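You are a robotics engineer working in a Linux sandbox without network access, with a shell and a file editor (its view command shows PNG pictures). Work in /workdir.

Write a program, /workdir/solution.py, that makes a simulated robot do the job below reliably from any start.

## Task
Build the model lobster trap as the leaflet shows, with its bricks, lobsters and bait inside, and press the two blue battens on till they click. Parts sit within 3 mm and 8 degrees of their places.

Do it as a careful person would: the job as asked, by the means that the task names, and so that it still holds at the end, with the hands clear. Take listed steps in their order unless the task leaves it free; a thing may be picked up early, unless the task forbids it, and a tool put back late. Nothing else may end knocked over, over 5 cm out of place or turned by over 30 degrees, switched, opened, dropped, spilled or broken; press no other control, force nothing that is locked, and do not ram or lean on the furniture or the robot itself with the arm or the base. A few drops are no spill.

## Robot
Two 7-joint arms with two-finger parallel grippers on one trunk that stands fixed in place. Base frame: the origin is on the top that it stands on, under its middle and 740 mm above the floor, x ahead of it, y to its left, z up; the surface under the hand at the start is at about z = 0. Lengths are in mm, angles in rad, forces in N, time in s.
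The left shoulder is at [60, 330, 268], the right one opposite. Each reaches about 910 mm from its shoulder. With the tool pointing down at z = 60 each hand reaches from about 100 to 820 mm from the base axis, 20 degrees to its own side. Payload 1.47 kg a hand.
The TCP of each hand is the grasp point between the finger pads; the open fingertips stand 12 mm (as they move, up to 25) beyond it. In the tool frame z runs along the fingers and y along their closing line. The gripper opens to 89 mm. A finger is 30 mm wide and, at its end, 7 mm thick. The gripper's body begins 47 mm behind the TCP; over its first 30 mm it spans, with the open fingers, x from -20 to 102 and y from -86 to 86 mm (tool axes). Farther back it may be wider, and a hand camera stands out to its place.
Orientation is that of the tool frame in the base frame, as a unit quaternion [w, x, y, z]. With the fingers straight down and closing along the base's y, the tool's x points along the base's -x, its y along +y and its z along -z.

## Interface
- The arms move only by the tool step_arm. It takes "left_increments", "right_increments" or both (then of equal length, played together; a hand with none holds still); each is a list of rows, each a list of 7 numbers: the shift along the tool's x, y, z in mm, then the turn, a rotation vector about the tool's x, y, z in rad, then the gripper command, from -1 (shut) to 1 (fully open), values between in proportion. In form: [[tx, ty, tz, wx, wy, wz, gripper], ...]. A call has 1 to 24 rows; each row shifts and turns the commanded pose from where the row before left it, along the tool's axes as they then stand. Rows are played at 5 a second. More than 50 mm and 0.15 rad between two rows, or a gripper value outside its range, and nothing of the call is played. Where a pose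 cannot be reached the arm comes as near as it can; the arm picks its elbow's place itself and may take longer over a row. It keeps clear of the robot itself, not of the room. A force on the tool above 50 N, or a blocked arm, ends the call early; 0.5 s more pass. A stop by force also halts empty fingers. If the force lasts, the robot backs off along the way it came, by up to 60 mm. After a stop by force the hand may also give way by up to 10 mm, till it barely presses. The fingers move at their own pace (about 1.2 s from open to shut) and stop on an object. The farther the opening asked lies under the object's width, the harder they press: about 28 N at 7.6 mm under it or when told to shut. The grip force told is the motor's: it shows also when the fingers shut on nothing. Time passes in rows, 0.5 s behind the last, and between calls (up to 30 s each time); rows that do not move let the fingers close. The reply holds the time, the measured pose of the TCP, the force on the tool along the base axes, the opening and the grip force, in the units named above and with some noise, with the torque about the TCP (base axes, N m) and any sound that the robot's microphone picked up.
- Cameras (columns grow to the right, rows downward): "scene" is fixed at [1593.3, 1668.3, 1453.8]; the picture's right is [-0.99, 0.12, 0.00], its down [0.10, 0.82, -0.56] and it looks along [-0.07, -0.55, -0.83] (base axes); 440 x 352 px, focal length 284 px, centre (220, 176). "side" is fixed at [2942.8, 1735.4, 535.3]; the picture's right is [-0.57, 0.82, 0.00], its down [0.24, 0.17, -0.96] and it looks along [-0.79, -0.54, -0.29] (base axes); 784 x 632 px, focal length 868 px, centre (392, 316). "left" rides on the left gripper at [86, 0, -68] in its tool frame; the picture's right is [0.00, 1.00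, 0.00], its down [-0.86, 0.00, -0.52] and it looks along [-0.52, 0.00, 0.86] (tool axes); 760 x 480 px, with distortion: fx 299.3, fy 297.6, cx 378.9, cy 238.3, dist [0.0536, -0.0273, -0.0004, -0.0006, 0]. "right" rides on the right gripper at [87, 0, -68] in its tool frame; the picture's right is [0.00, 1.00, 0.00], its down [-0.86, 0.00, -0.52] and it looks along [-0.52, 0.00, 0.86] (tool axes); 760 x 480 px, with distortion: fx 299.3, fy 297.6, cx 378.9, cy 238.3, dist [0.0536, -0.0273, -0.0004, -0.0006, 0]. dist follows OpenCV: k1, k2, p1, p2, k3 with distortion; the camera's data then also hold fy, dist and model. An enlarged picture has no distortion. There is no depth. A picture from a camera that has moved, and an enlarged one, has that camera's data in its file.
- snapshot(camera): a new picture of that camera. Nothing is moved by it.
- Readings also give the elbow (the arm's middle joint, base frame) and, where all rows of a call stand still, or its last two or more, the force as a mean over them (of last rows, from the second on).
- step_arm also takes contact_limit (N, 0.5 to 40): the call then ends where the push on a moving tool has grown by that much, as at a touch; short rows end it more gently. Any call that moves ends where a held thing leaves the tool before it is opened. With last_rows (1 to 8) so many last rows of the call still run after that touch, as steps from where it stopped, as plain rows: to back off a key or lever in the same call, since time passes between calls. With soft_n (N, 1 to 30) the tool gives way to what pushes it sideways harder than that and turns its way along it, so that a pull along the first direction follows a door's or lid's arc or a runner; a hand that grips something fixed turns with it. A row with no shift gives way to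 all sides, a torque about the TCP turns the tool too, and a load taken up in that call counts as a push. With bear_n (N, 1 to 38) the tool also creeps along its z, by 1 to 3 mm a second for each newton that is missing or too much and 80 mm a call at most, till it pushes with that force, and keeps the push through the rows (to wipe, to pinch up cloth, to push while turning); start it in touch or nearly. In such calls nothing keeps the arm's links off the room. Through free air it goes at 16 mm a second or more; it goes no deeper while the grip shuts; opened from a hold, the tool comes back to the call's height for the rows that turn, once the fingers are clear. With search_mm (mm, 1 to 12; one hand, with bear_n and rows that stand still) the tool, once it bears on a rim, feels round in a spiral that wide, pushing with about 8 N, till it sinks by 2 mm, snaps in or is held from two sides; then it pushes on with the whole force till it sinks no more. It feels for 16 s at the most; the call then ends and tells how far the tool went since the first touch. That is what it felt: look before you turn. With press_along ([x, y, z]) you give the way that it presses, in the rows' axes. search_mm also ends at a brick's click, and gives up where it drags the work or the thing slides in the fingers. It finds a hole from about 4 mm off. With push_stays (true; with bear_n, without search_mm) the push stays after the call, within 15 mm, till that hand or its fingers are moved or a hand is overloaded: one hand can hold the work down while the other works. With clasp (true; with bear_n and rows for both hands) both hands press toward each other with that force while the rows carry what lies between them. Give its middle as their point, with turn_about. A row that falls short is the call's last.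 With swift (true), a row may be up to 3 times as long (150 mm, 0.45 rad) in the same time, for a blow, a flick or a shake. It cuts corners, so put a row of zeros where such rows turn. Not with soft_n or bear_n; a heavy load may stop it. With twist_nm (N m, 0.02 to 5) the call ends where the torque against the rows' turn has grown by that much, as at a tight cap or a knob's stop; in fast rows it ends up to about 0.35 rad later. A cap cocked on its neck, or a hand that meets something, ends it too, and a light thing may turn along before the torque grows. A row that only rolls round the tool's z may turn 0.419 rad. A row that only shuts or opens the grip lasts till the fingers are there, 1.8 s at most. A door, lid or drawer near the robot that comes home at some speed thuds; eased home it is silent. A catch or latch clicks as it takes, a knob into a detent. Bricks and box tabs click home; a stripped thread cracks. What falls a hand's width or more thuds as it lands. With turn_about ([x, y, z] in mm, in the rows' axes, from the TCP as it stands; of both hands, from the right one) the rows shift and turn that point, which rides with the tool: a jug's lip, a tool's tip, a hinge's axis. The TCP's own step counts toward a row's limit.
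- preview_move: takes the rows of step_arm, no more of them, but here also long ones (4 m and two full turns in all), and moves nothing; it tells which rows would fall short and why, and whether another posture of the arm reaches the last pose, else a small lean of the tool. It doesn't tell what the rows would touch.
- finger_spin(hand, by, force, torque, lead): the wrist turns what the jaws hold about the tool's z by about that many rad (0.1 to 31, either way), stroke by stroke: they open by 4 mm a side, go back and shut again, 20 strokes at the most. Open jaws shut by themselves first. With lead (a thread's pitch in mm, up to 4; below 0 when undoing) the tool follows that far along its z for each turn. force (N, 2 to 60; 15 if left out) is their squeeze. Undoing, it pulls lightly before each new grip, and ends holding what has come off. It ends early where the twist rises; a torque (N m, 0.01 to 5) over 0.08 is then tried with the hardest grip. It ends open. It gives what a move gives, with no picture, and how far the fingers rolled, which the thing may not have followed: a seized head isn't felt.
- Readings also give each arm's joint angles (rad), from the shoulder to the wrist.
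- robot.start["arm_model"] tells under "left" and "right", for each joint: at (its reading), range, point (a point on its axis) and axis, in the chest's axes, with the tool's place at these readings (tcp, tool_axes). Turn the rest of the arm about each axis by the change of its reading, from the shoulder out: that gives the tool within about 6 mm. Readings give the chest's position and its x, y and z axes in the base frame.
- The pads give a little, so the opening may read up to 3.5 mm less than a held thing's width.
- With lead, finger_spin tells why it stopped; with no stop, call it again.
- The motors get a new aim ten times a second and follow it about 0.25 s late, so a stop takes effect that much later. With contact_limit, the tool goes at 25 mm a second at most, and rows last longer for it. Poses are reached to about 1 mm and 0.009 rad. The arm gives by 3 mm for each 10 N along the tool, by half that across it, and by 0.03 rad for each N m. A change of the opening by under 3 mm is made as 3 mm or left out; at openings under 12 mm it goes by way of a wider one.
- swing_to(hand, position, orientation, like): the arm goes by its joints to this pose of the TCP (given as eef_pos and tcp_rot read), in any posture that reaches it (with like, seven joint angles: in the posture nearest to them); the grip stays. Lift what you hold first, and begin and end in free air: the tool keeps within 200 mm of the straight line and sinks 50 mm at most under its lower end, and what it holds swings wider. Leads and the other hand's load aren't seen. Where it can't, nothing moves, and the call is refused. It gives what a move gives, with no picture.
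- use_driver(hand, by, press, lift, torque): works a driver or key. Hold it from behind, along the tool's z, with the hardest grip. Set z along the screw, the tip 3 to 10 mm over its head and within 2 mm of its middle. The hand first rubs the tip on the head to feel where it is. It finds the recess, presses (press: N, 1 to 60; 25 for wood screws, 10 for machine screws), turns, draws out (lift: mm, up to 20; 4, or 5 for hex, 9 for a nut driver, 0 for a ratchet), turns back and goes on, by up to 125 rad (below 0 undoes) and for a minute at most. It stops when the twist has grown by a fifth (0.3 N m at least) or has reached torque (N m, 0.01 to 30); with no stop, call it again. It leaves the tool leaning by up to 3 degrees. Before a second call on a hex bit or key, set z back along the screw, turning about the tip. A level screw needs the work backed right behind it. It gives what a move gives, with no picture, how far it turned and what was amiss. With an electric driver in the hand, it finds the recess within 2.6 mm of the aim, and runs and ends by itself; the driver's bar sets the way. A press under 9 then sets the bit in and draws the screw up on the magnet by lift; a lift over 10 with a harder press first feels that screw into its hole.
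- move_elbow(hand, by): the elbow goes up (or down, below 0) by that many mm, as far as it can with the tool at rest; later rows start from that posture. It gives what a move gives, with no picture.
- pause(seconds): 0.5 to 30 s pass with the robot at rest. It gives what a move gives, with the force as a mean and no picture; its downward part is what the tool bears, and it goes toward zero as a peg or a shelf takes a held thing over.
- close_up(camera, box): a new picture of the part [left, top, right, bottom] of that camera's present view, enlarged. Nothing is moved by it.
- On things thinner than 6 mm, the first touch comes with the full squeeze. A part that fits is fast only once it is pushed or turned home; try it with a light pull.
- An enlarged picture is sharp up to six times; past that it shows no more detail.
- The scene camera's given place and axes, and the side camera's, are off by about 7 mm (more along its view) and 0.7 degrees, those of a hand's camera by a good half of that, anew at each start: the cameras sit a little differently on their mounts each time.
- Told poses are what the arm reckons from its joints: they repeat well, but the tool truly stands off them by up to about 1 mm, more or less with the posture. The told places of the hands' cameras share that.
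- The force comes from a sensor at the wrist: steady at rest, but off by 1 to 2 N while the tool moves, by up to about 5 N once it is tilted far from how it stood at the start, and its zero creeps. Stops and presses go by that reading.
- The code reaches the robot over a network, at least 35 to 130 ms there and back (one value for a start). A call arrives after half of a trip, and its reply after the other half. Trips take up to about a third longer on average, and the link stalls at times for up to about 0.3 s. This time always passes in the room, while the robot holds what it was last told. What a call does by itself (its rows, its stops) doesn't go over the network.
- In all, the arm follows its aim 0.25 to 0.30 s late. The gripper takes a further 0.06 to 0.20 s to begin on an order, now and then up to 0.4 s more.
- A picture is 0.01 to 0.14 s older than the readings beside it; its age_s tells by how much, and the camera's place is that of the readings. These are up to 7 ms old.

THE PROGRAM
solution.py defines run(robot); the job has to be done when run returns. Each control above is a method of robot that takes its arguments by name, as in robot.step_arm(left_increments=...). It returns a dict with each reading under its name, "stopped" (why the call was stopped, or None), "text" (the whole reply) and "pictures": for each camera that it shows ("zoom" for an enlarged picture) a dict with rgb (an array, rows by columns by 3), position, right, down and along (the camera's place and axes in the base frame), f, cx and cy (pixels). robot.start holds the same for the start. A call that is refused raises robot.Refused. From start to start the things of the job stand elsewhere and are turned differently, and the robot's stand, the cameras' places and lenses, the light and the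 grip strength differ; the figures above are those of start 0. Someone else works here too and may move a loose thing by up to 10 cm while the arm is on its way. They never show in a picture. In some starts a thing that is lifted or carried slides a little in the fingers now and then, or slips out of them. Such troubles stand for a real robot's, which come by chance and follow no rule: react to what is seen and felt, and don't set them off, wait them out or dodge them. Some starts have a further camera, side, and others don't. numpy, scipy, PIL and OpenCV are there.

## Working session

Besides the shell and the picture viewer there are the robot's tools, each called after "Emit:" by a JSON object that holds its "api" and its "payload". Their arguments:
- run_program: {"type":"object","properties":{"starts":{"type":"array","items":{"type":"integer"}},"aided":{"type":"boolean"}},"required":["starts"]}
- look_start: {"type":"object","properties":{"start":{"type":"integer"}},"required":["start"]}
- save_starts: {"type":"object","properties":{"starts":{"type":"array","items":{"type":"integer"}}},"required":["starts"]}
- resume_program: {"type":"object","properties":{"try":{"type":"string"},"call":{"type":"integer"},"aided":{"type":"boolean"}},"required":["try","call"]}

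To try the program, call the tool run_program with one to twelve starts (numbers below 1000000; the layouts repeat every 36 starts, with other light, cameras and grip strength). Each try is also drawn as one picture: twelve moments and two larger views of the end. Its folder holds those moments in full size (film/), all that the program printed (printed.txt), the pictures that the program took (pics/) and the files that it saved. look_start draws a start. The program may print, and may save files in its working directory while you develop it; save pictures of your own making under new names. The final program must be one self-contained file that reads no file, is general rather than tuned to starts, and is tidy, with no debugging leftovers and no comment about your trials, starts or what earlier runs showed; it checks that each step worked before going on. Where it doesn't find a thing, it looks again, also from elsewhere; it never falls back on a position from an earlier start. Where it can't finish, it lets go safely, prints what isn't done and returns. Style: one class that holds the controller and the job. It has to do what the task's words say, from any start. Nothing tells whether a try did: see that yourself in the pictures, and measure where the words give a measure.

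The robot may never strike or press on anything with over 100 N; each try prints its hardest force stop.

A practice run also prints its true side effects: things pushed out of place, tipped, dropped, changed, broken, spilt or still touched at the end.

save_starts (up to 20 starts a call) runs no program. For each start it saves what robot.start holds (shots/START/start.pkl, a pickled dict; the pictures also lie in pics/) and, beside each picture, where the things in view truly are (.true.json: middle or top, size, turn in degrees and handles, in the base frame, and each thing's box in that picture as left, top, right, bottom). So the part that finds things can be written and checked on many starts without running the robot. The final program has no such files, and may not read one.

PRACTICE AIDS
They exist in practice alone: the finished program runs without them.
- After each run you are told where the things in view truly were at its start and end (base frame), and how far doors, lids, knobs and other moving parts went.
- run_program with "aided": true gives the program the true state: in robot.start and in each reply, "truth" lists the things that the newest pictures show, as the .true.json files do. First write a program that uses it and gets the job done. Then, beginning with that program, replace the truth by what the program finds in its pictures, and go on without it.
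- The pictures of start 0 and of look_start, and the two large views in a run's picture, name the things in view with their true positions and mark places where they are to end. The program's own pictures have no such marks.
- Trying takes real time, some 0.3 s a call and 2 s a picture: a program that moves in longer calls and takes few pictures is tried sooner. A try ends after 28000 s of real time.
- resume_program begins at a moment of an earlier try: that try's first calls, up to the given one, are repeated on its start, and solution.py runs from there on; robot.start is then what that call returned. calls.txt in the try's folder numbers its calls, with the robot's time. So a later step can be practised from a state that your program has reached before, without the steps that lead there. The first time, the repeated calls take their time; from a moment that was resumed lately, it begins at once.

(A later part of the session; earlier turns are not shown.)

```bash
cd /workdir && cat src/b_parts.py src/e_plan.py src/z_dev.py
```

```text
# ---------------------------------------------------------------- the kit (each part's origin lies where it is seated)

SIDES = (-1, 1)
PEGS = (-54, -18, 18, 54)
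TRAY_TOP = 18


def floor_shape():
    solids = [box((-129, 129), span(35.5 * n, 31), (0, 5)) for n in range(-2, 3)]
    solids += [box(span(x, 24), (-y, y), (5, 20)) for x, y in ((-115, 90), (0, 72), (115, 90))]
    for x, y, outer, inner, top in ((-57.4, 53, (67.3, 35.6), (57.6, 25.4), 11), (56, 36, (39.8, 22), (27, 9.3), 15)):
        for middle in (-y, y):
            for s in SIDES:
                solids += [box(span(x, outer[0]), (middle + s * inner[1] / 2, middle + s * outer[1] / 2), (5, top)),
                           box((x + s * inner[0] / 2, x + s * outer[0] / 2), span(middle, outer[1]), (5, top))]
    holes = [(x, s * y) for s in SIDES for x, y in ((-115, 80), (-115, 58), (0, 58), (115, 58), (115, 80))]
    return shape(solids + [lathe(-57.5, 0, [(2, 5), (2, 44), (1, 46)], 8)], [ring(x, y, 20, 3.8) for x, y in holes])


def posts(apart, thickness, height):
    return [part for x in (-apart, apart) for part in (box(span(x, 14), span(0, thickness), (0, height)),
                                                       lathe(x, 0, [(2.2, -12), (3.5, -9.5), (3.5, 0)], 12))]


def frame_shape(rails, pegs, rings):
    return shape(posts(58, 16, 68) + [box((-68, 68), (-8, 8), (68, 82))] + [box((-51, 51), (-2, 2), z) for z in rails]
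                 + [lathe(x, 0, [(2.5, 82), (2.5, 96), (1.5, 98)], 12) for x in pegs], rings)


def bevelled(length, width, height, bevel=0.28):
    """A block whose outline is a little smaller than its faces, since its edges are rounded."""
    return box(span(0, length - 2 * bevel), span(0, width - 2 * bevel), (bevel, height - bevel))


def strip_shape(length, width, height, holes, radius, colours):
    rings = [ring(x, 0, z, radius, facing, 0.7) for x in holes for z, facing in ((height, 1), (0, -1))]
    return shape([bevelled(length, width, height)], rings, colours)


def lobster_shape():
    solids = [blob((3.1, 0, 7.8), (17, 10.6, 6.9)), blob((-16.3, 0, 6.1), (6.3, 9.4, 6.4)),
              blob((-22.3, 0, 5.3), (6.3, 8.8, 5.5)), blob((-28.3, 0, 4.5), (6.3, 8.2, 4.7)),
              blob((-35.3, 0, 2.4), (5.6, 11.2, 2.6)), box((-12, 12), (-3.9, 3.9), (-9, 2))]
    for s in SIDES:
        solids += [blob((17, s * 11.4, 3.8), (8, 2.6, 2.8), s * 0.75), blob((30.4, s * 15.8, 4.8), (11, 6, 4.6), s * -0.22)]
    return shape(solids, colours=("lobster", "brick"))


def buoy_shape():
    profiles = ([(2, -10), (3, -8), (3, 0)], [(7, 0), (7, 12.3)], [(3, 69.5), (3, 80)],
                [(11.8, 12.3), (15, 18), (15, 42), (12.3, 54.5), (4.5, 69.5)])
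    return shape([lathe(0, 0, profile) for profile in profiles], colours=("buoy", "paper", "wood"))


def leaflet_shape():
    sheet = solid([(x - back, y, z) for x, z in ((0, 0), (-152, 270)) for y in (-210, 210) for back in (0, 3)], 6)
    return shape([sheet, box((-193, 0), (-210, 210), (0, 2), 6)], colours=("paper",))


def half_turns(form, axes):
    """The moves that map a shape onto itself: none, and half turns about axes through its middle."""
    return [pose()] + [pose(form.middle) @ pose(axes=turn(axis * np.pi)) @ pose(-form.middle) for axis in axes]


def lying(form, turns, supports=(0, TRAY_TOP)):
    """The poses of a shape that is turned so and lies on the table or a tray."""
    return [pose(Z * (z - (form.corners @ turn(vector)[2]).min()), turn(vector)) for vector in turns for z in supports]


def grip(axis, width, face, slides, target=None):
    """A way to pinch a part: the closing axis, the width there, the box that the pinched faces span, the shifts of
    the fingers that may be tried, and the point that they are best centred on."""
    ticks = [np.linspace(low, high, int((high - low) / 1.5) + 1) for low, high in face]
    points = np.stack(np.meshgrid(*ticks), -1).reshape(-1, 3)
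    return Record(axis=axis, width=width, points=points, slides=slides, target=points.mean(0) if target is None else target)


def kind(name, form, seats=(), flips=(), usual=(), rests=(), grips=(), entry=0.0, round_=False):
    """A sort of thing: its seats in the trap, the axes of its like turns, how it usually lies, the turns in which it
    can be laid on the table, its grips, and the height over its seat at which it starts to engage."""
    return Record(name=name, shape=form, seats=list(seats), flips=half_turns(form, flips), usual=list(usual),
                  rests=lying(form, rests, [0]), grips=grips, entry=entry, round=round_)


def make_kinds():
    level, side, end = Z * 0, X * np.pi / 2, Y * np.pi / 2
    slotted, across, middle = [pose(Z * TRAY_TOP)], np.pi / 2, (0, 0)
    near, far = (0, -5, 5, -10, 10), (0, -8, 8, -16, 16, -28, 28, -42, 42)
    tray = shape([box((-164.5, 164.5), (-134.5, 134.5), (0, TRAY_TOP), 5)], colours=("tray",))
    tray.inner = thinned(tray.edges[:, :3], 60) * (0.95, 0.94, 0) + Z * (TRAY_TOP - 2)
    bead = shape([lathe(0, 0, [(8, 0), (12, 4), (12, 20), (6, 28)], 24)],
                 [ring(0, 0, 28, 2.7, 1, 0.7), ring(0, 0, 0, 2.7, -1, 0.7)], ("bead", "brick"))
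    brick = shape([bevelled(56, 24, 18)], colours=("brick", "lobster"))
    panel = shape(posts(115, 11, 80) + [box((-108, 108), (-2.5, 2.5), (z, z + 16)) for z in (4, 34, 64)])
    end_frame, net_frame = frame_shape([(6, 22), (37, 53)], PEGS, []), frame_shape([(0, 4)], [], [ring(0, 0, 82, 3.3)])
    lath = strip_shape(256, 18, 8, (-115, 115), 3.05, WOOD)
    batten = strip_shape(136, 16, 10, PEGS, 2.8, ("batten",))
    lobster, buoy = lobster_shape(), buoy_shape()
    bar = grip(Y, 16, ((-64, 64), middle, (68, 82)), far)

    def edgewise(low, high, length=50, thickness=4):
        return grip(Z, high - low, ((-length, length), span(0, thickness), ((low + high) / 2,) * 2), far)

    return {sort.name: sort for sort in (
        kind("floor", floor_shape(), usual=[pose()]),
        kind("leaflet", leaflet_shape(), usual=[pose()]),
        kind("tray", tray, flips=[Z], usual=[pose()]),
        kind("bead", bead, [pose((-57.5, 0, 5))], [], lying(bead, [level]), [level, end],
             [grip(Y, 24, ((-3, 3), middle, (4, 20)), near)], 41, True),
        kind("lobster", lobster, [pose((56, s * 36, 15)) for s in SIDES], [], slotted, [level],
             [grip(Y, 21, ((-18, 6), middle, (3, 12)), (0, -2, 2), np.array([-8, 0, 7.5]))], 9),
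        kind("brick", brick, [pose((-57.4, s * 53, 5)) for s in SIDES], [X, Y, Z], lying(brick, [level, side]), [level],
             [grip(Y, 24, ((-28, 28), middle, (0, 18)), far[:7]), grip(X, 56, (middle, (-12, 12), (0, 18)), near),
              grip(Z, 18, ((-28, 28), (-12, 12), (9, 9)), far[:7])], 6),
        kind("side panel", panel, [pose((0, s * 80, 20)) for s in SIDES], [Z], slotted, [side],
             [grip(Y, 5, ((-64, 64), middle, (64, 80)), far)] + [edgewise(z, z + 16, 64, 5) for z in (4, 34, 64)], 12),
        kind("end frame", end_frame, [pose((s * 115, 0, 20), yaw=across) for s in SIDES], [Z], slotted, [side],
             [bar, edgewise(6, 22), edgewise(37, 53)], 12),
        kind("net frame", net_frame, [pose((0, 0, 20), yaw=across)], [Z], slotted, [side],
             [bar, edgewise(0, 4), edgewise(68, 82), edgewise(0, 82)], 12),
        kind("lath", lath, [pose((0, y, 102)) for y in PEGS], [X, Y, Z], [pose(Z * 26)], [level],
             [grip(Y, 18, ((-64, 64), middle, (0, 8)), far), edgewise(0, 8, 64, 18)], 16),
        kind("buoy", buoy, [pose((0, 0, 102))], [], slotted + lying(buoy, [end]), [end],
             [grip(Y, 30, ((-3, 3), middle, (18, 42)), near)], 10, True),
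        kind("batten", batten, [pose((s * 115, 0, 112), yaw=across) for s in SIDES], [X, Y, Z], lying(batten, [level]), [level],
             [grip(Y, 16, ((-64, 64), middle, (0, 10)), far), edgewise(0, 10, 64, 16)], 7))}


KINDS = make_kinds()
PARTS = ("bead", "lobster", "brick", "side panel", "end frame", "net frame", "lath", "buoy", "batten")  # the leaflet's order


# ---------------------------------------------------------------- choosing how to hold a part

STEEPEST = np.radians(54)


def slack_opening(width):
    """The least opening that lets a part go."""
    return max(width + 5, 13)


@lru_cache(maxsize=None)
def holds_of(name):
    """The ways to hold a kind of part, in groups of one orientation: tool axes, TCP places and costs (part's frame),
    a few samples of the holds, and the sample that stands for each hold."""
    groups = []
    for way in KINDS[name].grips:
        tip, start = tip_depth(way.width), Y if way.axis[2] else Z
        for angle in np.arange(24) * np.pi / 12:
            for sign in SIDES:
                along = turn(way.axis * angle) @ start
                axes = np.c_[np.cross(sign * way.axis, along), sign * way.axis, along]
                x, _, z = ((way.points - way.target) @ axes).T
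                slide, depth = (a.ravel() for a in np.meshgrid(way.slides, np.arange(-4, 20.0)))
                under = (np.abs(x - slide[:, None]) < 15) & (z < depth[:, None] - 0.4) & (z > depth[:, None] - 40)
                cover = under.sum(1) / min(len(x), 150)
                good = (cover > 0.3) & (depth < z[np.abs(x) < 20].max() + 4.5)
                cost = 1.2 * (1 - np.minimum(under.sum(1) / under[good].sum(1).max(initial=1), 1)) + np.abs(slide) / 30
                places = way.target + np.c_[slide, 0 * slide, depth - tip] @ axes.T
                if good.any():
                    _, samples, sample_of = np.unique(np.rint(slide[good] / 27), return_index=True, return_inverse=True)
                    groups.append(Record(width=way.width, axes=axes, places=places[good], samples=samples, sample_of=sample_of,
                                         costs=(cost + way.width / 100 - 0.004 * depth)[good]))
    return groups


def like_poses(sort, where):
    """The poses in which a part would look the same."""
    if not sort.round:
        return [where @ flip for flip in sort.flips]
    count = 12 if abs(where[2, 2]) > 0.9 else 2
    return [where @ pose(yaw=np.arctan2(where[2, 1], where[2, 0]) + 2 * np.pi * k / count) for k in range(count)]


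def lowest(points, cell):
    """Of the points over each cell of the ground, the lowest."""
    points = points[np.argsort(points[:, 2])]
    return points[np.unique(np.floor(points[:, :2] / cell) @ (1, 1000), return_index=True)[1]]


def grounds_at(bodies, point):
    """Height maps round a point for fingers in a tight spot, for fingers with room, and for the rest of the hand."""
    return [relief(bodies, point, half, step, growth) for half, step, growth in ((120, 1, 1.2), (120, 1, 4.5), (300, 3, 7))]


def hand_room(grounds, width, axes, places):
    """For a hand at these places: whether it is free, and whether there is room to open wider."""
    fingers, rest = (lowest(points @ axes.T, cell) + places[:, None]
                     for points, cell in zip(hand_points(width, slack_opening(width)), (2.0, 6.0)))
    free = (headroom(grounds[0], fingers) > 1.4) & (headroom(grounds[2], rest) > 7)
    return free, headroom(grounds[1], fingers) > 1.4


def reach_costs(arm, tools, tall):
    """The cost of having an arm at these tool poses and a little above them; its links must keep off the tall balls."""
    raised = tools.copy()
    raised[:, 2, 3] = np.maximum(tools[:, 2, 3] + 60, 200)
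    joints, room = postures(arm, np.concatenate([tools, raised]))
    room, gap = (each.reshape(2, -1).min(0) for each in (room, ball_gap(link_balls(arm, joints), tall)))
    across = np.maximum(0, -tools[:, 1, 3] * np.sign(arm.points[0, 1])) / 300
    return np.where((room > 0.12) & (gap > 6), 2 * np.maximum(0, 0.5 - room) + np.maximum(0, 1 - gap / 20) + across, np.inf)


def stance(sort, wheres, grounds, tall, arms, shunned, among=None):
    """One end of a transfer, where a part has one of some poses at one place. It holds, for each hand and group of holds,
    each hold's cost at the best of the poses and which pose that is. Shunned are tool poses that have failed."""
    poses, tried, tools = [like for where in wheres for like in like_poses(sort, where)], [], []
    for g, group in enumerate(holds_of(sort.name)):
        for w, where in enumerate(poses) if among is None or any(g in costs for costs in among.costs.values()) else ():
            axes = where[:3, :3] @ group.axes
            tilt = np.arccos(np.clip(-axes[2, 2], -1, 1))
            if tilt < STEEPEST:
                places = apply(where, group.places)
                free, roomy = hand_room(grounds, group.width, axes, places)
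                if free.any():
                    costs = np.where(free, np.where(roomy, 0, 0.3) + 1.2 * tilt, np.inf)
                    costs += sum(np.linalg.norm(places - tool[:3, 3], axis=1) < 7
                                 for tool in shunned if (axes * tool[:3, :3]).sum() > 2.95)
                    tried.append((g, w, costs, len(tools) + group.sample_of))
                    tools += [pose(place, axes) for place in places[group.samples]]
    result = {hand: {} for hand in arms}
    for hand, arm in arms.items() if tried else ():
        reach = reach_costs(arm, np.array(tools), tall)
        for g, w, costs, index in tried:
            best, which = result[hand].get(g, (np.inf, 0))
            result[hand][g] = np.minimum(best, costs + reach[index]), np.where(costs + reach[index] < best, w, which)
    return Record(where=wheres[0], poses=poses, grounds=grounds, costs=result)


@lru_cache(maxsize=None)
def widest_opening(name, g, k):
    """How wide the fingers may open at a hold for the part's own sake; 0 if the hand would run into the part."""
    group, edges = holds_of(name)[g], KINDS[name].shape.edges
    points = apply(invert(pose(group.places[k], group.axes)), thinned(edges[:, :3], 900))
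    least, wide = slack_opening(group.width), min(group.width + 10, OPEN)
    if depth_in(finger_solids(group.width, least), points).max() > 0.5 or \
            depth_in(body_solids(group.width) + CAMERA_SOLIDS, points).max() > -4:
        return 0
    return max(wide, least) if depth_in(finger_solids(wide, wide), points).max() < -2.5 else least


def transfers(sort, take, give, hands):
    """Ways to bring a part from one stance to another in one grip, the best first."""
    groups, ranked = holds_of(sort.name), []
    for hand in hands:
        for g in take.costs[hand].keys() & give.costs[hand].keys():
            costs = groups[g].costs + take.costs[hand][g][0] + give.costs[hand][g][0]
            ranked += [(costs[k], hand, g, k) for k in np.flatnonzero(np.isfinite(costs))]
    for cost, hand, g, k in sorted(ranked):
        if widest_opening(sort.name, g, k):
            group, start = groups[g], take.poses[take.costs[hand][g][1][k]]
            hold = pose(group.places[k], group.axes)
            tool = start @ hold
            roomy = hand_room(take.grounds, group.width, tool[:3, :3], tool[None, :3, 3])[1][0]
            yield Record(cost=cost, hand=hand, hold=hold, width=group.width, flip=invert(take.where) @ start,
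                         tool=tool, goal=give.poses[give.costs[hand][g][1][k]],
                         opening=widest_opening(sort.name, g, k) if roomy else slack_opening(group.width))


def hands_apart(first, second):
    """Whether the hand that ends one transfer in the air is clear of the hand that begins the next one."""
    step, opened = invert(first.goal @ first.hold) @ second.tool, slack_opening(first.width)
    points = np.vstack([thinned(part, 250) for part in hand_points(second.width, second.opening)])
    solids = finger_solids(first.width, opened) + body_solids(opened) + CAMERA_SOLIDS
    return step[2, 2] < 0.4 and depth_in(solids, apply(step, points)).max() < -10


def backed(tool, distance):
    """A tool pose, moved upward along the faces of the fingers."""
    across = tool[:3, 1]
    return shifted(tool, distance * unit(Z - across * across[2]))


def placed(sort, axes, point):
    """The pose of a part that is turned so and has its middle at a point."""
    return pose(point - axes @ sort.shape.middle, axes)


# ---- dev tail
import pickle as _pk, time as _t, traceback as _tb, resource as _rs, os as _os
cv2.setNumThreads(1)
np.set_printoptions(precision=2, suppress=True, linewidth=200)
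_L = open('log.txt', 'w'); _F = open('fits.pkl', 'wb'); _P = _pk.Pickler(_F); _S = Record(calls=0, pics=0, depth=0, t=0, T0=_t.time(), fits=0, quiet=0)
def _log(*a):
    print('%d %.0f %.0f %.0f' % (_S.calls + CALL0, _S.t, _t.process_time(), _t.time() - _S.T0), ' ' * _S.depth, *a, file=_L, flush=True)
def _name(form):
    return next((n for n, k in KINDS.items() if k.shape is form), 'trap')
_fit = fit_pose
def fit_pose(form, start, views, others, sigma):
    f = _fit(form, start, views, others, sigma)
    if not _S.quiet:
        _P.dump((form, start, [(v.n, v.pose, v.cast) for v in views], list(others), sigma, f)); _F.flush()
        d = apply(f.pose, form.middle) - apply(start, form.middle)
        _log('#%d' % _S.fits, _name(form), [v.n for v in views], 'sh %.2f ti %.2f n %d' % (f.share, f.tint, f.count), 'd', d, 'deg', np.degrees(turn_vector(f.pose[:3, :3] @ start[:3, :3].T)))
        _S.fits += 1
    return f
def _finder(inner, label):
    def outer(sort, *a):
        _S.quiet += 1; r = inner(sort, *a); _S.quiet -= 1; views = a[-3]
        if r: _P.dump((sort.shape, r[0].pose, [(v.n, v.pose, v.cast) for v in views], list(a[-1]), a[-2], r[0])); _F.flush(); _S.fits += 1
        _log(label, '#%d' % (_S.fits - 1) if r else '', sort.name, [v.n for v in views], ' '.join('%.2f/%.2f%s' % (f.share, f.tint, apply(f.pose, sort.shape.middle).round()) for f in r[:STOCK.get(sort.name, 1) + 1]))
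        return r
    return outer
locate, locate_fallen = _finder(locate, 'locate'), _finder(locate_fallen, 'fallen')
_view_of = view_of
def view_of(picture, blockers):
    v = _view_of(picture, blockers); v.n = _S.pics; _S.pics += 1
    _P.dump(Record(n=v.n, picture={k: x for k, x in picture.items() if k != 'rgb'}, blockers=blockers)); _F.flush()
    return v
def _traced(name):
    inner = getattr(TrapBuilder, name)
    def outer(self, *a, **k):
        _log(name, *[x if isinstance(x, (str, int, float)) else getattr(x, 'name', None) or (x[:3, 3] if getattr(x, 'shape', 0) == (4, 4) else x if getattr(x, 'shape', 0) == (3,) else '') for x in a]); _S.depth += 1
        try:
            return inner(self, *a, **k)
        except (Setback, DeadEnd) as e:
            if not getattr(e, 'told', 0): _log('SETBACK', e); e.told = 1
            raise
        finally:
            _S.depth -= 1
    setattr(TrapBuilder, name, outer)
for _n in 'survey review search fit_in fetch pick hand_over handover detour insert lower press confirm watch park swing inspect release set_down recover stand_back'.split():
    _traced(_n)
class Dev(TrapBuilder):
    dropping = None
    def call(self, control, **a):
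        class Spy:
            Refused = robot_.Refused
            def __getattr__(_, name):
                def go(**a):
                    try: r = getattr(robot_, name)(**a)
                    except robot_.Refused: _S.calls += 1; raise
                    self.readings.update(r); self.told(name, a, r); return r
                return go
        self.robot = Spy()
        return super().call(control, **a)
    def told(self, control, a, r):
        _S.calls += 1; _S.t = r.get('time_s', _S.t)
        extra = [l for l in r['text'].split('\n') if not l.startswith(('time_s', 'left_', 'right_', 'chest', 'left joints allow', 'right joints allow'))]
        if control == 'close_up':
            if r.get('truth'): _pk.dump(r['truth'], open('truth%d.pkl' % _S.pics, 'wb'))
            if any(l.startswith('heard') for l in extra): _log('> look', extra)
        else:
            h = a.get('hand') or ('left' if 'left_increments' in a else 'right')
            _log('>', control[:4], h[0], len(a.get(h + '_increments', ())), a.get('contact_limit', a.get('by', '')), np.array(r[h + '_eef_pos']), 'e', twist_between(self.aim[h], self.tool(h))[:3].round(1), 'F', np.array(r[h + '_ft_force']), 'g', r[h + '_finger_gap'], 'q3 %.2f q7 %.2f' % tuple(self.joints(h)[[2, 6]]), 'L%.0f' % ball_gap(link_balls(self.arm[h], self.joints(h)[None]), self.tall())[0], ' | '.join(extra).replace('the force on the tool changed by as much as was asked; the commanded pose now lies on the row\'s line, as far along as the tool got', 'TOUCH')[:300])
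    def calibrate(self, views):
        _S.quiet += 1
        try: super().calibrate(views)
        finally: _S.quiet -= 1
        _log('mount', *[m * (1, 1, 1, 1e3, 1e3, 1e3) for m in self.mount.values()], middle_of(self.floor), *self.cast.values())
    def choose(self, sort, goal):
        thing, plans, final = super().choose(sort, goal)
        for p in plans: _log('plan', p.hand, round(p.cost, 2), p.width, p.opening, middle_of(thing), 'z', p.tool[:3, 2], 'to', apply(p.goal, sort.shape.middle), 'z', (p.goal @ p.hold)[:3, 2], final)
        return thing, plans, final
    def insert(self):
        if self.load.thing.sort.name in DROP:
            DROP.remove(self.load.thing.sort.name); self.dropping = np.random.default_rng(int(abs(self.floor.pose[0, 3]) * 100) + len(DROP)).uniform(0.05, 0.75)
        return super().insert()
    def lower(self, goal, feel_round):
        return super().lower(shifted(goal, turn(Z * _S.calls) @ X * OFFSET * 0 + turn(Z * len(self.built())) @ X * OFFSET), feel_round)
    def play(self, hand, path, **options):
        if self.dropping and self.carries(hand):
            k = int(self.dropping * len(path)) + 1; self.dropping = None; _log('FORCED DROP')
            super().play(hand, path[:k], **options); self.set_fingers(hand, self.load.width + 8); self.set_fingers(hand, 0)
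        return super().play(hand, path, **options)
    def state(self):
        return dict(things=[(t.sort.name, t.pose, t.seat, t.stray) for t in self.things], mount=self.mount, aim=self.aim, opening=self.opening, bare=np.packbits(self.bare_table), bshape=self.bare_table.shape, table=self.table, cast=self.cast,
                    lens={h: {k: (v if k != 'rgb' else v.shape) for k, v in l.items()} for h, l in self.lens.items()}, arm=self.arm, readings={k: v for k, v in self.readings.items() if k.startswith(('left_', 'right_'))})
    def survey(self):
        if STATE is None: super().survey()
    def fit_in(self, sort, seat):
        if any(t.sort is sort and t.seat is not None and pose_gap(sort, t.seat, seat) < 1 for t in self.things): return
        if not self.load: _pk.dump(self.state(), open('state%d.pkl' % (_S.calls + CALL0), 'wb')); _log('STATE', _S.calls + CALL0, 'rss', _rs.getrusage(0).ru_maxrss >> 10)
        if sort.name == UNTIL: raise KeyboardInterrupt
        super().fit_in(sort, seat); _log('DONE', sort.name)
def run(robot):
    global robot_
    robot_ = robot
    if STATE is None: b = Dev(robot)
    else:
        s = _pk.loads(__import__('base64').b64decode(STATE)); b = Dev.__new__(Dev)
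        b.readings, b.arm, b.mount, b.aim, b.opening, b.load = dict(robot.start), s['arm'], s['mount'], s['aim'], s['opening'], None
        b.lens = {h: dict(l, rgb=np.zeros(l['rgb'], np.uint8)) for h, l in s['lens'].items()}
        b.bare_table = np.unpackbits(s['bare'])[:np.prod(s['bshape'])].reshape(s['bshape']) > 0
        b.table, b.cast, b.focus, b.shunned, b.clicked = s['table'], s['cast'], MEETING, [], False
        b.things = [Record(sort=KINDS[t[0]], pose=t[1], seat=t[2], stray=t[3:] == (True,)) for t in s['things']]; b.floor = next(t for t in b.things if t.sort.name == 'floor')
        b.assembly = joined([(t.sort.shape, invert(b.floor.pose) @ t.pose) for t in b.built()])
    try: b.build()
    except KeyboardInterrupt: pass
    except Exception: _log(_tb.format_exc()); print(_tb.format_exc()[-600:])
    _log('END rss', _rs.getrusage(0).ru_maxrss >> 10)
```

```bash
cd /workdir && sed -n 1,300p src/d_sight.py
```

```text
# ---------------------------------------------------------------- pictures

# the hue (degrees) and saturation of each colour at its palest and at its deepest, and the spread round them
COLOURS = {"wood": (35, 0.35, 33, 0.88, 0.05), "lobster": (1, 0.45, 8, 0.93, 0.045), "brick": (11, 0.55, 18, 0.88, 0.035),
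           "bead": (19, 0.62, 26, 0.93, 0.035), "buoy": (45, 0.55, 48, 0.95, 0.045), "batten": (210, 0.55, 210, 0.9, 0.07),
           "tray": (140, 0.22, 145, 0.4, 0.07), "table": (210, 0.22, 210, 0.35, 0.07), "paper": (0, 0, 50, 0.1, 0.06)}
TABLE_CHROMA = (-0.18, 0.16)  # log(red / green), log(blue / green)


def view_of(picture, blockers):
    """An undistorted picture with its camera; blockers are bodies (shape, pose, growth) that may stand in the way."""
    told = pose(picture["position"], upright(np.transpose([picture[axis] for axis in ("right", "down", "along")])))
    smooth = cv2.GaussianBlur(picture["rgb"].astype(np.float32), (0, 0), 0.9)
    return Record(smooth=smooth, told=told, pose=told, f=picture["f"], blockers=blockers, maps={}, cast=np.zeros(2),
                  centre=np.array([picture["cx"], picture["cy"]]) - 0.5)


def edge_field(smooth):
    """The strength of edges times the cosine and the sine of twice their normal's direction."""
    root = np.sqrt(smooth + 20)
    gx, gy = (cv2.Sobel(root, cv2.CV_32F, *order, scale=0.125) for order in ((1, 0), (0, 1)))
    cosine, sine = (gx * gx - gy * gy) @ np.ones(3, np.float32), (gx * gy) @ np.full(3, 2, np.float32)
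    return cv2.merge([cosine, sine]) / (np.hypot(cosine, sine) + 0.12)[..., None]


def edge_map(view, level):
    """The view's edge field, blurred and shrunk by two to the power of level."""
    if level not in view.maps:
        view.maps[level] = cv2.pyrDown(edge_map(view, level - 1)) if level else edge_field(view.smooth)
    return view.maps[level]


def colour_cast(views):
    """By how much a camera shifts the chroma, judged from the table's."""
    pixels = np.log(np.vstack([view.smooth[::8, ::8].reshape(-1, 3) for view in views]) + 6)
    pixels, cast = pixels[:, ::2] - pixels[:, 1:2] - TABLE_CHROMA, np.zeros(2)
    for _ in range(25):
        weights = np.exp(-0.5 * np.minimum(((pixels - cast) ** 2).sum(1) / 0.06 ** 2, 60))
        cast = weights @ pixels / weights.sum()
    return np.clip(cast, -0.2, 0.2)


@lru_cache(maxsize=None)
def colour_table(colours):
    """How likely (0 to 255) each hue and saturation is to be one of the colours."""
    def shade(hue, saturation):
        return saturation * np.exp(1j * np.radians(hue))

    shades, likely = shade(np.arange(361)[:, None, None], np.linspace(0, 1, 101)[:, None]), {}
    for name, (*ends, spread) in COLOURS.items():
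        distance = np.abs(shades - np.linspace(shade(*ends[:2]), shade(*ends[2:]), 30)).min(2)
        likely[name] = np.exp(-0.5 * (distance / spread) ** 2)
    return np.uint8(255 * sum(map(likely.get, colours)) / (sum(likely.values()) + 0.003))


def colour_map(view, colours):
    """How likely (0 to 255) each pixel is to have one of the colours."""
    if colours not in view.maps:
        balanced = (view.smooth + 6) * np.exp(-np.insert(view.cast, 1, 0), dtype=np.float32)
        hue, saturation, _ = cv2.split(cv2.cvtColor(balanced, cv2.COLOR_RGB2HSV))
        view.maps[colours] = colour_table(colours)[np.int32(hue + 0.5), np.int32(100 * saturation + 0.5)]
    return view.maps[colours]


def sample(image, pixels):
    return cv2.remap(image, np.asarray(pixels, np.float32), None, cv2.INTER_LINEAR, borderMode=cv2.BORDER_REPLICATE)


def project(view, points):
    """Pixels and depths of points in the base frame."""
    local = (points - view.pose[:3, 3]) @ view.pose[:3, :3]
    depth = np.maximum(local[..., 2], 1.0)
    return local[..., :2] / depth[..., None] * view.f + view.centre, depth


def in_picture(view, points):
    pixels, depth = project(view, points)
    return ((pixels > 5) & (pixels < np.array(view.smooth.shape[1::-1]) - 6)).all(-1) & (depth > 20)


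def hidden(eye, points, bodies):
    """Which points lie behind or inside one of the bodies, given as (shape, pose, growth)."""
    def passing(start, rays, middle, reach):
        nearest = np.clip(rays @ (middle - start) / (rays * rays).sum(1), 0, 1)
        return ((start - middle + rays * nearest[:, None]) ** 2).sum(1) < reach ** 2

    result = np.zeros(len(points), bool)
    for form, where, growth in bodies:
        start, rays = apply(invert(where), eye), (points - eye) @ where[:3, :3]
        index = np.flatnonzero(~result & passing(start, rays, form.middle, form.radius + 2 * abs(growth)))
        for part in form.solids if len(index) else ():
            height = part.planes[:, :3] @ start + part.planes[:, 3] - growth
            slope = part.planes[:, :3] @ rays[index].T
            cut = -height[:, None] / np.where(np.abs(slope) < 1e-9, 1e-9, slope)
            enter, leave = np.where(slope <= -1e-9, cut, 0).max(0), np.where(slope <= -1e-9, 1, cut).min(0)
            result[index] |= np.maximum(enter, 0) < np.minimum(leave, 1)
    return result


def facing_edges(form, eye):
    """The edge points of a shape that would show from a place in its own frame."""
    towards = eye - form.edges[:, :3]
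    first, second = ((towards * form.edges[:, k:k + 3]).sum(1) > 0 for k in (6, 9))
    return np.flatnonzero(np.where(form.edges[:, 12] > 0, first | second, first ^ second))


def mouths(edges):
    """Edge points, with the rims of holes raised to their faces."""
    return edges[:, :3] + edges[:, 6:9] * edges[:, 13:]


def visible_edges(view, form, where, others, most):
    """Indices of the edge points that the view shows, up to about the number given."""
    eye = view.pose[:3, 3]
    index = facing_edges(form, apply(invert(where), eye))
    index = thinned(index[in_picture(view, apply(where, form.edges[index, :3]))], 2 * most)
    bodies = [(form, where, -0.25)] + others + view.blockers
    return index[~hidden(eye, apply(where, mouths(form.edges[index])), bodies)]


def visible_inner(view, form, where, others):
    """The points inside a shape at which the view should show its colour."""
    points = apply(where, form.inner)
    return form.inner[in_picture(view, points) & ~hidden(view.pose[:3, 3], points, others + view.blockers)]


def pixel_slopes(view, where, local):
    """The pixels of a body's points, their depths, and how the pixels move with a twist of the body."""
    pixels, depth = project(view, apply(where, local))
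    lens = np.concatenate([np.tile(np.eye(2) * view.f, (len(local), 1, 1)), (view.centre - pixels)[..., None]], 2)
    by_shift = lens / depth[:, None, None] @ view.pose[:3, :3].T @ where[:3, :3]
    return pixels, depth, np.concatenate([by_shift, np.cross(local[:, None], by_shift)], 2)


def edge_normals(slopes, edges):
    return unit((slopes[..., :3] @ edges[:, 3:6, None])[:, ::-1, 0]) * (-1, 1)


def doubled(normals):
    return np.c_[normals[:, 0] ** 2 - normals[:, 1] ** 2, 2 * normals[:, 0] * normals[:, 1]].astype(np.float32)


# ---------------------------------------------------------------- fitting shapes to pictures

def evened(slopes):
    """Weights that favour the few edge points which alone pin down some way of moving."""
    lever = (slopes @ np.linalg.inv(slopes.T @ slopes + np.diag([3.0] * 3 + [3e3] * 3)) * slopes).sum(1)
    return 0.5 + 0.5 * lever / max(lever.mean(), 1e-9)


def pose_scores(form, where, twists, views, others, blur):
    """How well edges and colour agree with the views for each twist of a pose; blur is in mm."""
    edge, tint, edge_count, tint_count = 0, 0, 30, 10
    twists = twists.astype(np.float32)
    for view in views:
        edges = form.edges[visible_edges(view, form, where, others, 700 // (len(views) + 1))]
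        if len(edges):
            pixels, depth, slopes = pixel_slopes(view, where, edges[:, :3])
            normals = edge_normals(slopes, edges)
            weights = evened((normals[:, None] @ slopes)[:, 0] * depth[:, None] / view.f)
            level = int(np.clip(np.rint(np.log2(blur * view.f / np.median(depth))), 0, 5))
            moved = (twists @ slopes.reshape(-1, 6).T.astype(np.float32) + pixels.ravel()) / 2 ** level
            field = sample(edge_map(view, level), moved.reshape(len(twists), -1, 2))
            edge = edge + field.reshape(len(twists), -1) @ (doubled(normals) * weights[:, None]).ravel()
            edge_count += len(edges)
        inner = thinned(visible_inner(view, form, where, others), 60)
        if len(inner):
            pixels, _, slopes = pixel_slopes(view, where, inner)
            moved = (twists @ slopes.reshape(-1, 6).T + pixels.ravel()).reshape(len(twists), -1, 2)
            tint = tint + sample(colour_map(view, form.colours), moved).sum(1) / 255
            tint_count += len(inner)
    return np.zeros(len(twists)) + edge / edge_count + 0.4 * tint / tint_count


def search_pose(form, start, views, others, sigma):
    """The best pose found by ever narrower random draws; sigma maps normal draws to twists of the start."""
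    rng = np.random.default_rng(0)
    extent = np.linalg.norm(sigma[:3]) + 0.5 * form.radius * np.linalg.norm(sigma[3:])
    rounds = int(np.clip(np.log(max(extent, 0.1) / 0.5) / np.log(1.7), 1, 8))
    where, parents, offset = start, np.zeros((1, 6)), np.zeros(6)
    for stage in range(rounds):
        scale = 1.3 / 1.7 ** stage
        count = 900 if stage == 0 else 400
        draws = np.vstack([parents, parents[np.arange(count) % len(parents)] + scale * rng.normal(size=(count, 6))])
        scores = pose_scores(form, where, (draws - offset) @ sigma.T, views, others, 0.1 * extent * scale)
        parents = draws[np.argsort(0.003 * (draws ** 2).sum(1) - scores)[:max(3, 14 - 3 * stage)]]
        where, offset = twisted(where, sigma @ (parents[0] - offset)), parents[0]
    return where


def nearest_edges(view, colours, pixels, normals, spread):
    """For each edge point, the offset in pixels to the likeliest edge in the picture, and that edge's merit."""
    reach = int(np.clip(2.5 * np.median(spread), 3, 40))
    steps = np.arange(-reach - 2, reach + 3)
    across = pixels[:, None] + normals[:, None] * steps[None, :, None]
    along = normals[:, None, ::-1] * (-1, 1)
    colour = sum(sample(view.smooth, across + along * k) for k in (-1.5, 0, 1.5)) / 3
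    change = np.linalg.norm(colour[:, 2:] - colour[:, :-2], axis=2)
    strength = change / (2 * np.sqrt(colour.mean((1, 2))[:, None] + 20))
    left, middle, right = strength[:, :-2], strength[:, 1:-1], strength[:, 2:]
    tint = sample(colour_map(view, colours), across) / 255
    merit = np.where((middle >= left) & (middle > right) & (middle > 0.25), middle / (middle + 0.8), 0)
    merit = merit * (0.15 + 0.85 * np.maximum(tint[:, :-4], tint[:, 4:]))
    offset = steps[2:-2] + 0.5 * (right - left) / np.maximum(2 * middle - left - right, 1e-6)
    best = (merit * np.exp(-0.5 * np.minimum((offset / spread[:, None]) ** 2, 50))).argmax(1)
    rows = np.arange(len(best))
    return np.where(merit[rows, best] > 0, offset[rows, best], 0), merit[rows, best]


def edge_equations(view, form, where, index, spread_mm):
    """Misses (mm) of a shape's edges in a view, their weights, and their slopes for a twist of the shape."""
    edges = form.edges[index]
    pixels, depth, slopes = pixel_slopes(view, where, edges[:, :3])
    normals, scale = edge_normals(slopes, edges), view.f / depth
    spread = np.maximum(spread_mm * scale, 0.8)
    offset, merit = nearest_edges(view, form.colours, pixels, normals, spread)
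    weight = merit / (1 + (offset / spread) ** 2) ** 2 / (0.3 ** 2 + (0.6 / scale) ** 2)
    return Record(miss=offset / scale, weight=weight, slope=(normals[:, None] @ slopes)[:, 0] / scale[:, None],
                  found=np.minimum(merit / 0.4, 1) * (np.abs(offset) < np.maximum(0.6 * scale, 1.1)))


def fit_pose(form, start, views, others, sigma):
    """Moves a shape onto its edges in the views, from a start whose doubt is sigma (as in search_pose).

    Gives the pose, the share of visible edges found, their number, the share of its colour, and the weight of
    the evidence for twists of the pose.
    """
    where, evidence, found = search_pose(form, start, views, others, sigma), np.zeros((6, 6)), np.zeros(0)
    trust = np.linalg.inv(sigma @ sigma.T + np.diag([1e-6] * 3 + [1e-10] * 3))
    for stage, spread in enumerate((1.0, 0.8, 0.6, 0.5, 0.4, 0.35)):
        if stage % 3 == 0:
            indices = [visible_edges(view, form, where, others, 1600 // (len(views) + 1)) for view in views]
        sets = [edge_equations(view, form, where, index, spread) for view, index in zip(views, indices) if len(index)]
        if sets:
            evidence = sum((e.slope.T * e.weight) @ e.slope for e in sets) / 6
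            pull = trust @ twist_between(where, start) + sum((e.slope.T * e.weight) @ e.miss for e in sets) / 6
            where = twisted(where, np.linalg.solve(trust + evidence, pull))
            found = np.concatenate([e.found * evened(e.slope) for e in sets])
    inner = [(view, apply(where, visible_inner(view, form, where, others))) for view in views]
    tint = [value for view, points in inner if len(points)
            for value in sample(colour_map(view, form.colours), project(view, points)[0][None])[0]]
    return Record(pose=where, share=found.sum() / (len(found) + 5), count=len(found),
                  tint=np.mean(tint) / 255 if tint else 0.0, evidence=evidence)


def insight(form, where, eye, bodies):
    """The weight of the evidence for twists of a shape's pose that a picture from a place would give."""
    local = apply(invert(where), eye)
    edges = form.edges[thinned(facing_edges(form, local), 80)]
    edges = edges[~hidden(eye, apply(where, mouths(edges)), bodies)]
    normals = unit(np.cross(edges[:, 3:6], edges[:, :3] - local))
    slopes = np.c_[normals, np.cross(edges[:, :3], normals)]
    return slopes.T @ slopes / (1 + np.linalg.norm(local) / 200) ** 2


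def doubt(where, shift, rise, spin, tilt, about=None):
    """The sigma of a pose that is unsure sideways, in height, about the vertical and in tilt, round a point of it."""
    back = where[:3, :3].T
    sigma = np.zeros((6, 6))
    sigma[:3, :3], sigma[3:, 3:] = back * (shift, shift, rise), back * (tilt, tilt, spin)
    if about is not None:
        sigma[:3, 3:] = np.cross(about, sigma[3:, 3:].T).T
    return sigma


# ---------------------------------------------------------------- finding shapes on the table

CELL = 2.5


def free_pixels(view):
    """1 where no blocker stands before the camera."""
    height, width = view.smooth.shape[:2]
    if "free" not in view.maps:
        pixels = np.dstack(np.meshgrid(np.arange(4, width, 8), np.arange(4, height, 8)))
        rays = np.c_[(pixels.reshape(-1, 2) - view.centre) / view.f, np.ones(pixels.size // 2)]
        free = ~hidden(view.pose[:3, 3], apply(view.pose, 300 * rays), view.blockers).reshape(pixels.shape[:2])
        view.maps["free"] = cv2.erode(free.astype(np.float32), None)
    return cv2.resize(view.maps["free"], (width, height))


def plan_view(views, area, z, colours):
    """Edge field and colour share of the level plane at z as the views agree on it, over the box round an area
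    (a convex outline); columns run along x."""
    (x0, y0), (x1, y1) = area.min(0), area.max(0)
    size = int((x1 - x0) / CELL), int((y1 - y0) / CELL)
    total, weights = 0, 0.3
    for view in views:
        lens = np.array([[view.f, 0, view.centre[0]], [0, view.f, view.centre[1]], [0, 0, 1]])
        plane = lens @ invert(view.pose)[:3] @ np.array([[CELL, 0, x0], [0, CELL, y0], [0, 0, z], [0, 0, 1]])
        step = view.f * CELL / max(view.pose[2, 3] - z, 50)
        stack = cv2.merge([view.smooth, colour_map(view, colours) / np.float32(255)])
        stack, free = (cv2.warpPerspective(image, plane, size, flags=cv2.INTER_LINEAR | cv2.WARP_INVERSE_MAP)
                       for image in (cv2.blur(stack, (int(step) | 1,) * 2), free_pixels(view)))
        ahead = plane[2, 0] * np.arange(size[0]) + plane[2, 1] * np.arange(size[1])[:, None] + plane[2, 2] > 50
        weight = cv2.erode(free * ahead, None)[..., None]
        total = total + weight * np.dstack([edge_field(np.ascontiguousarray(stack[..., :3])), stack[..., 3] - 0.5])
        weights = weights + weight
```

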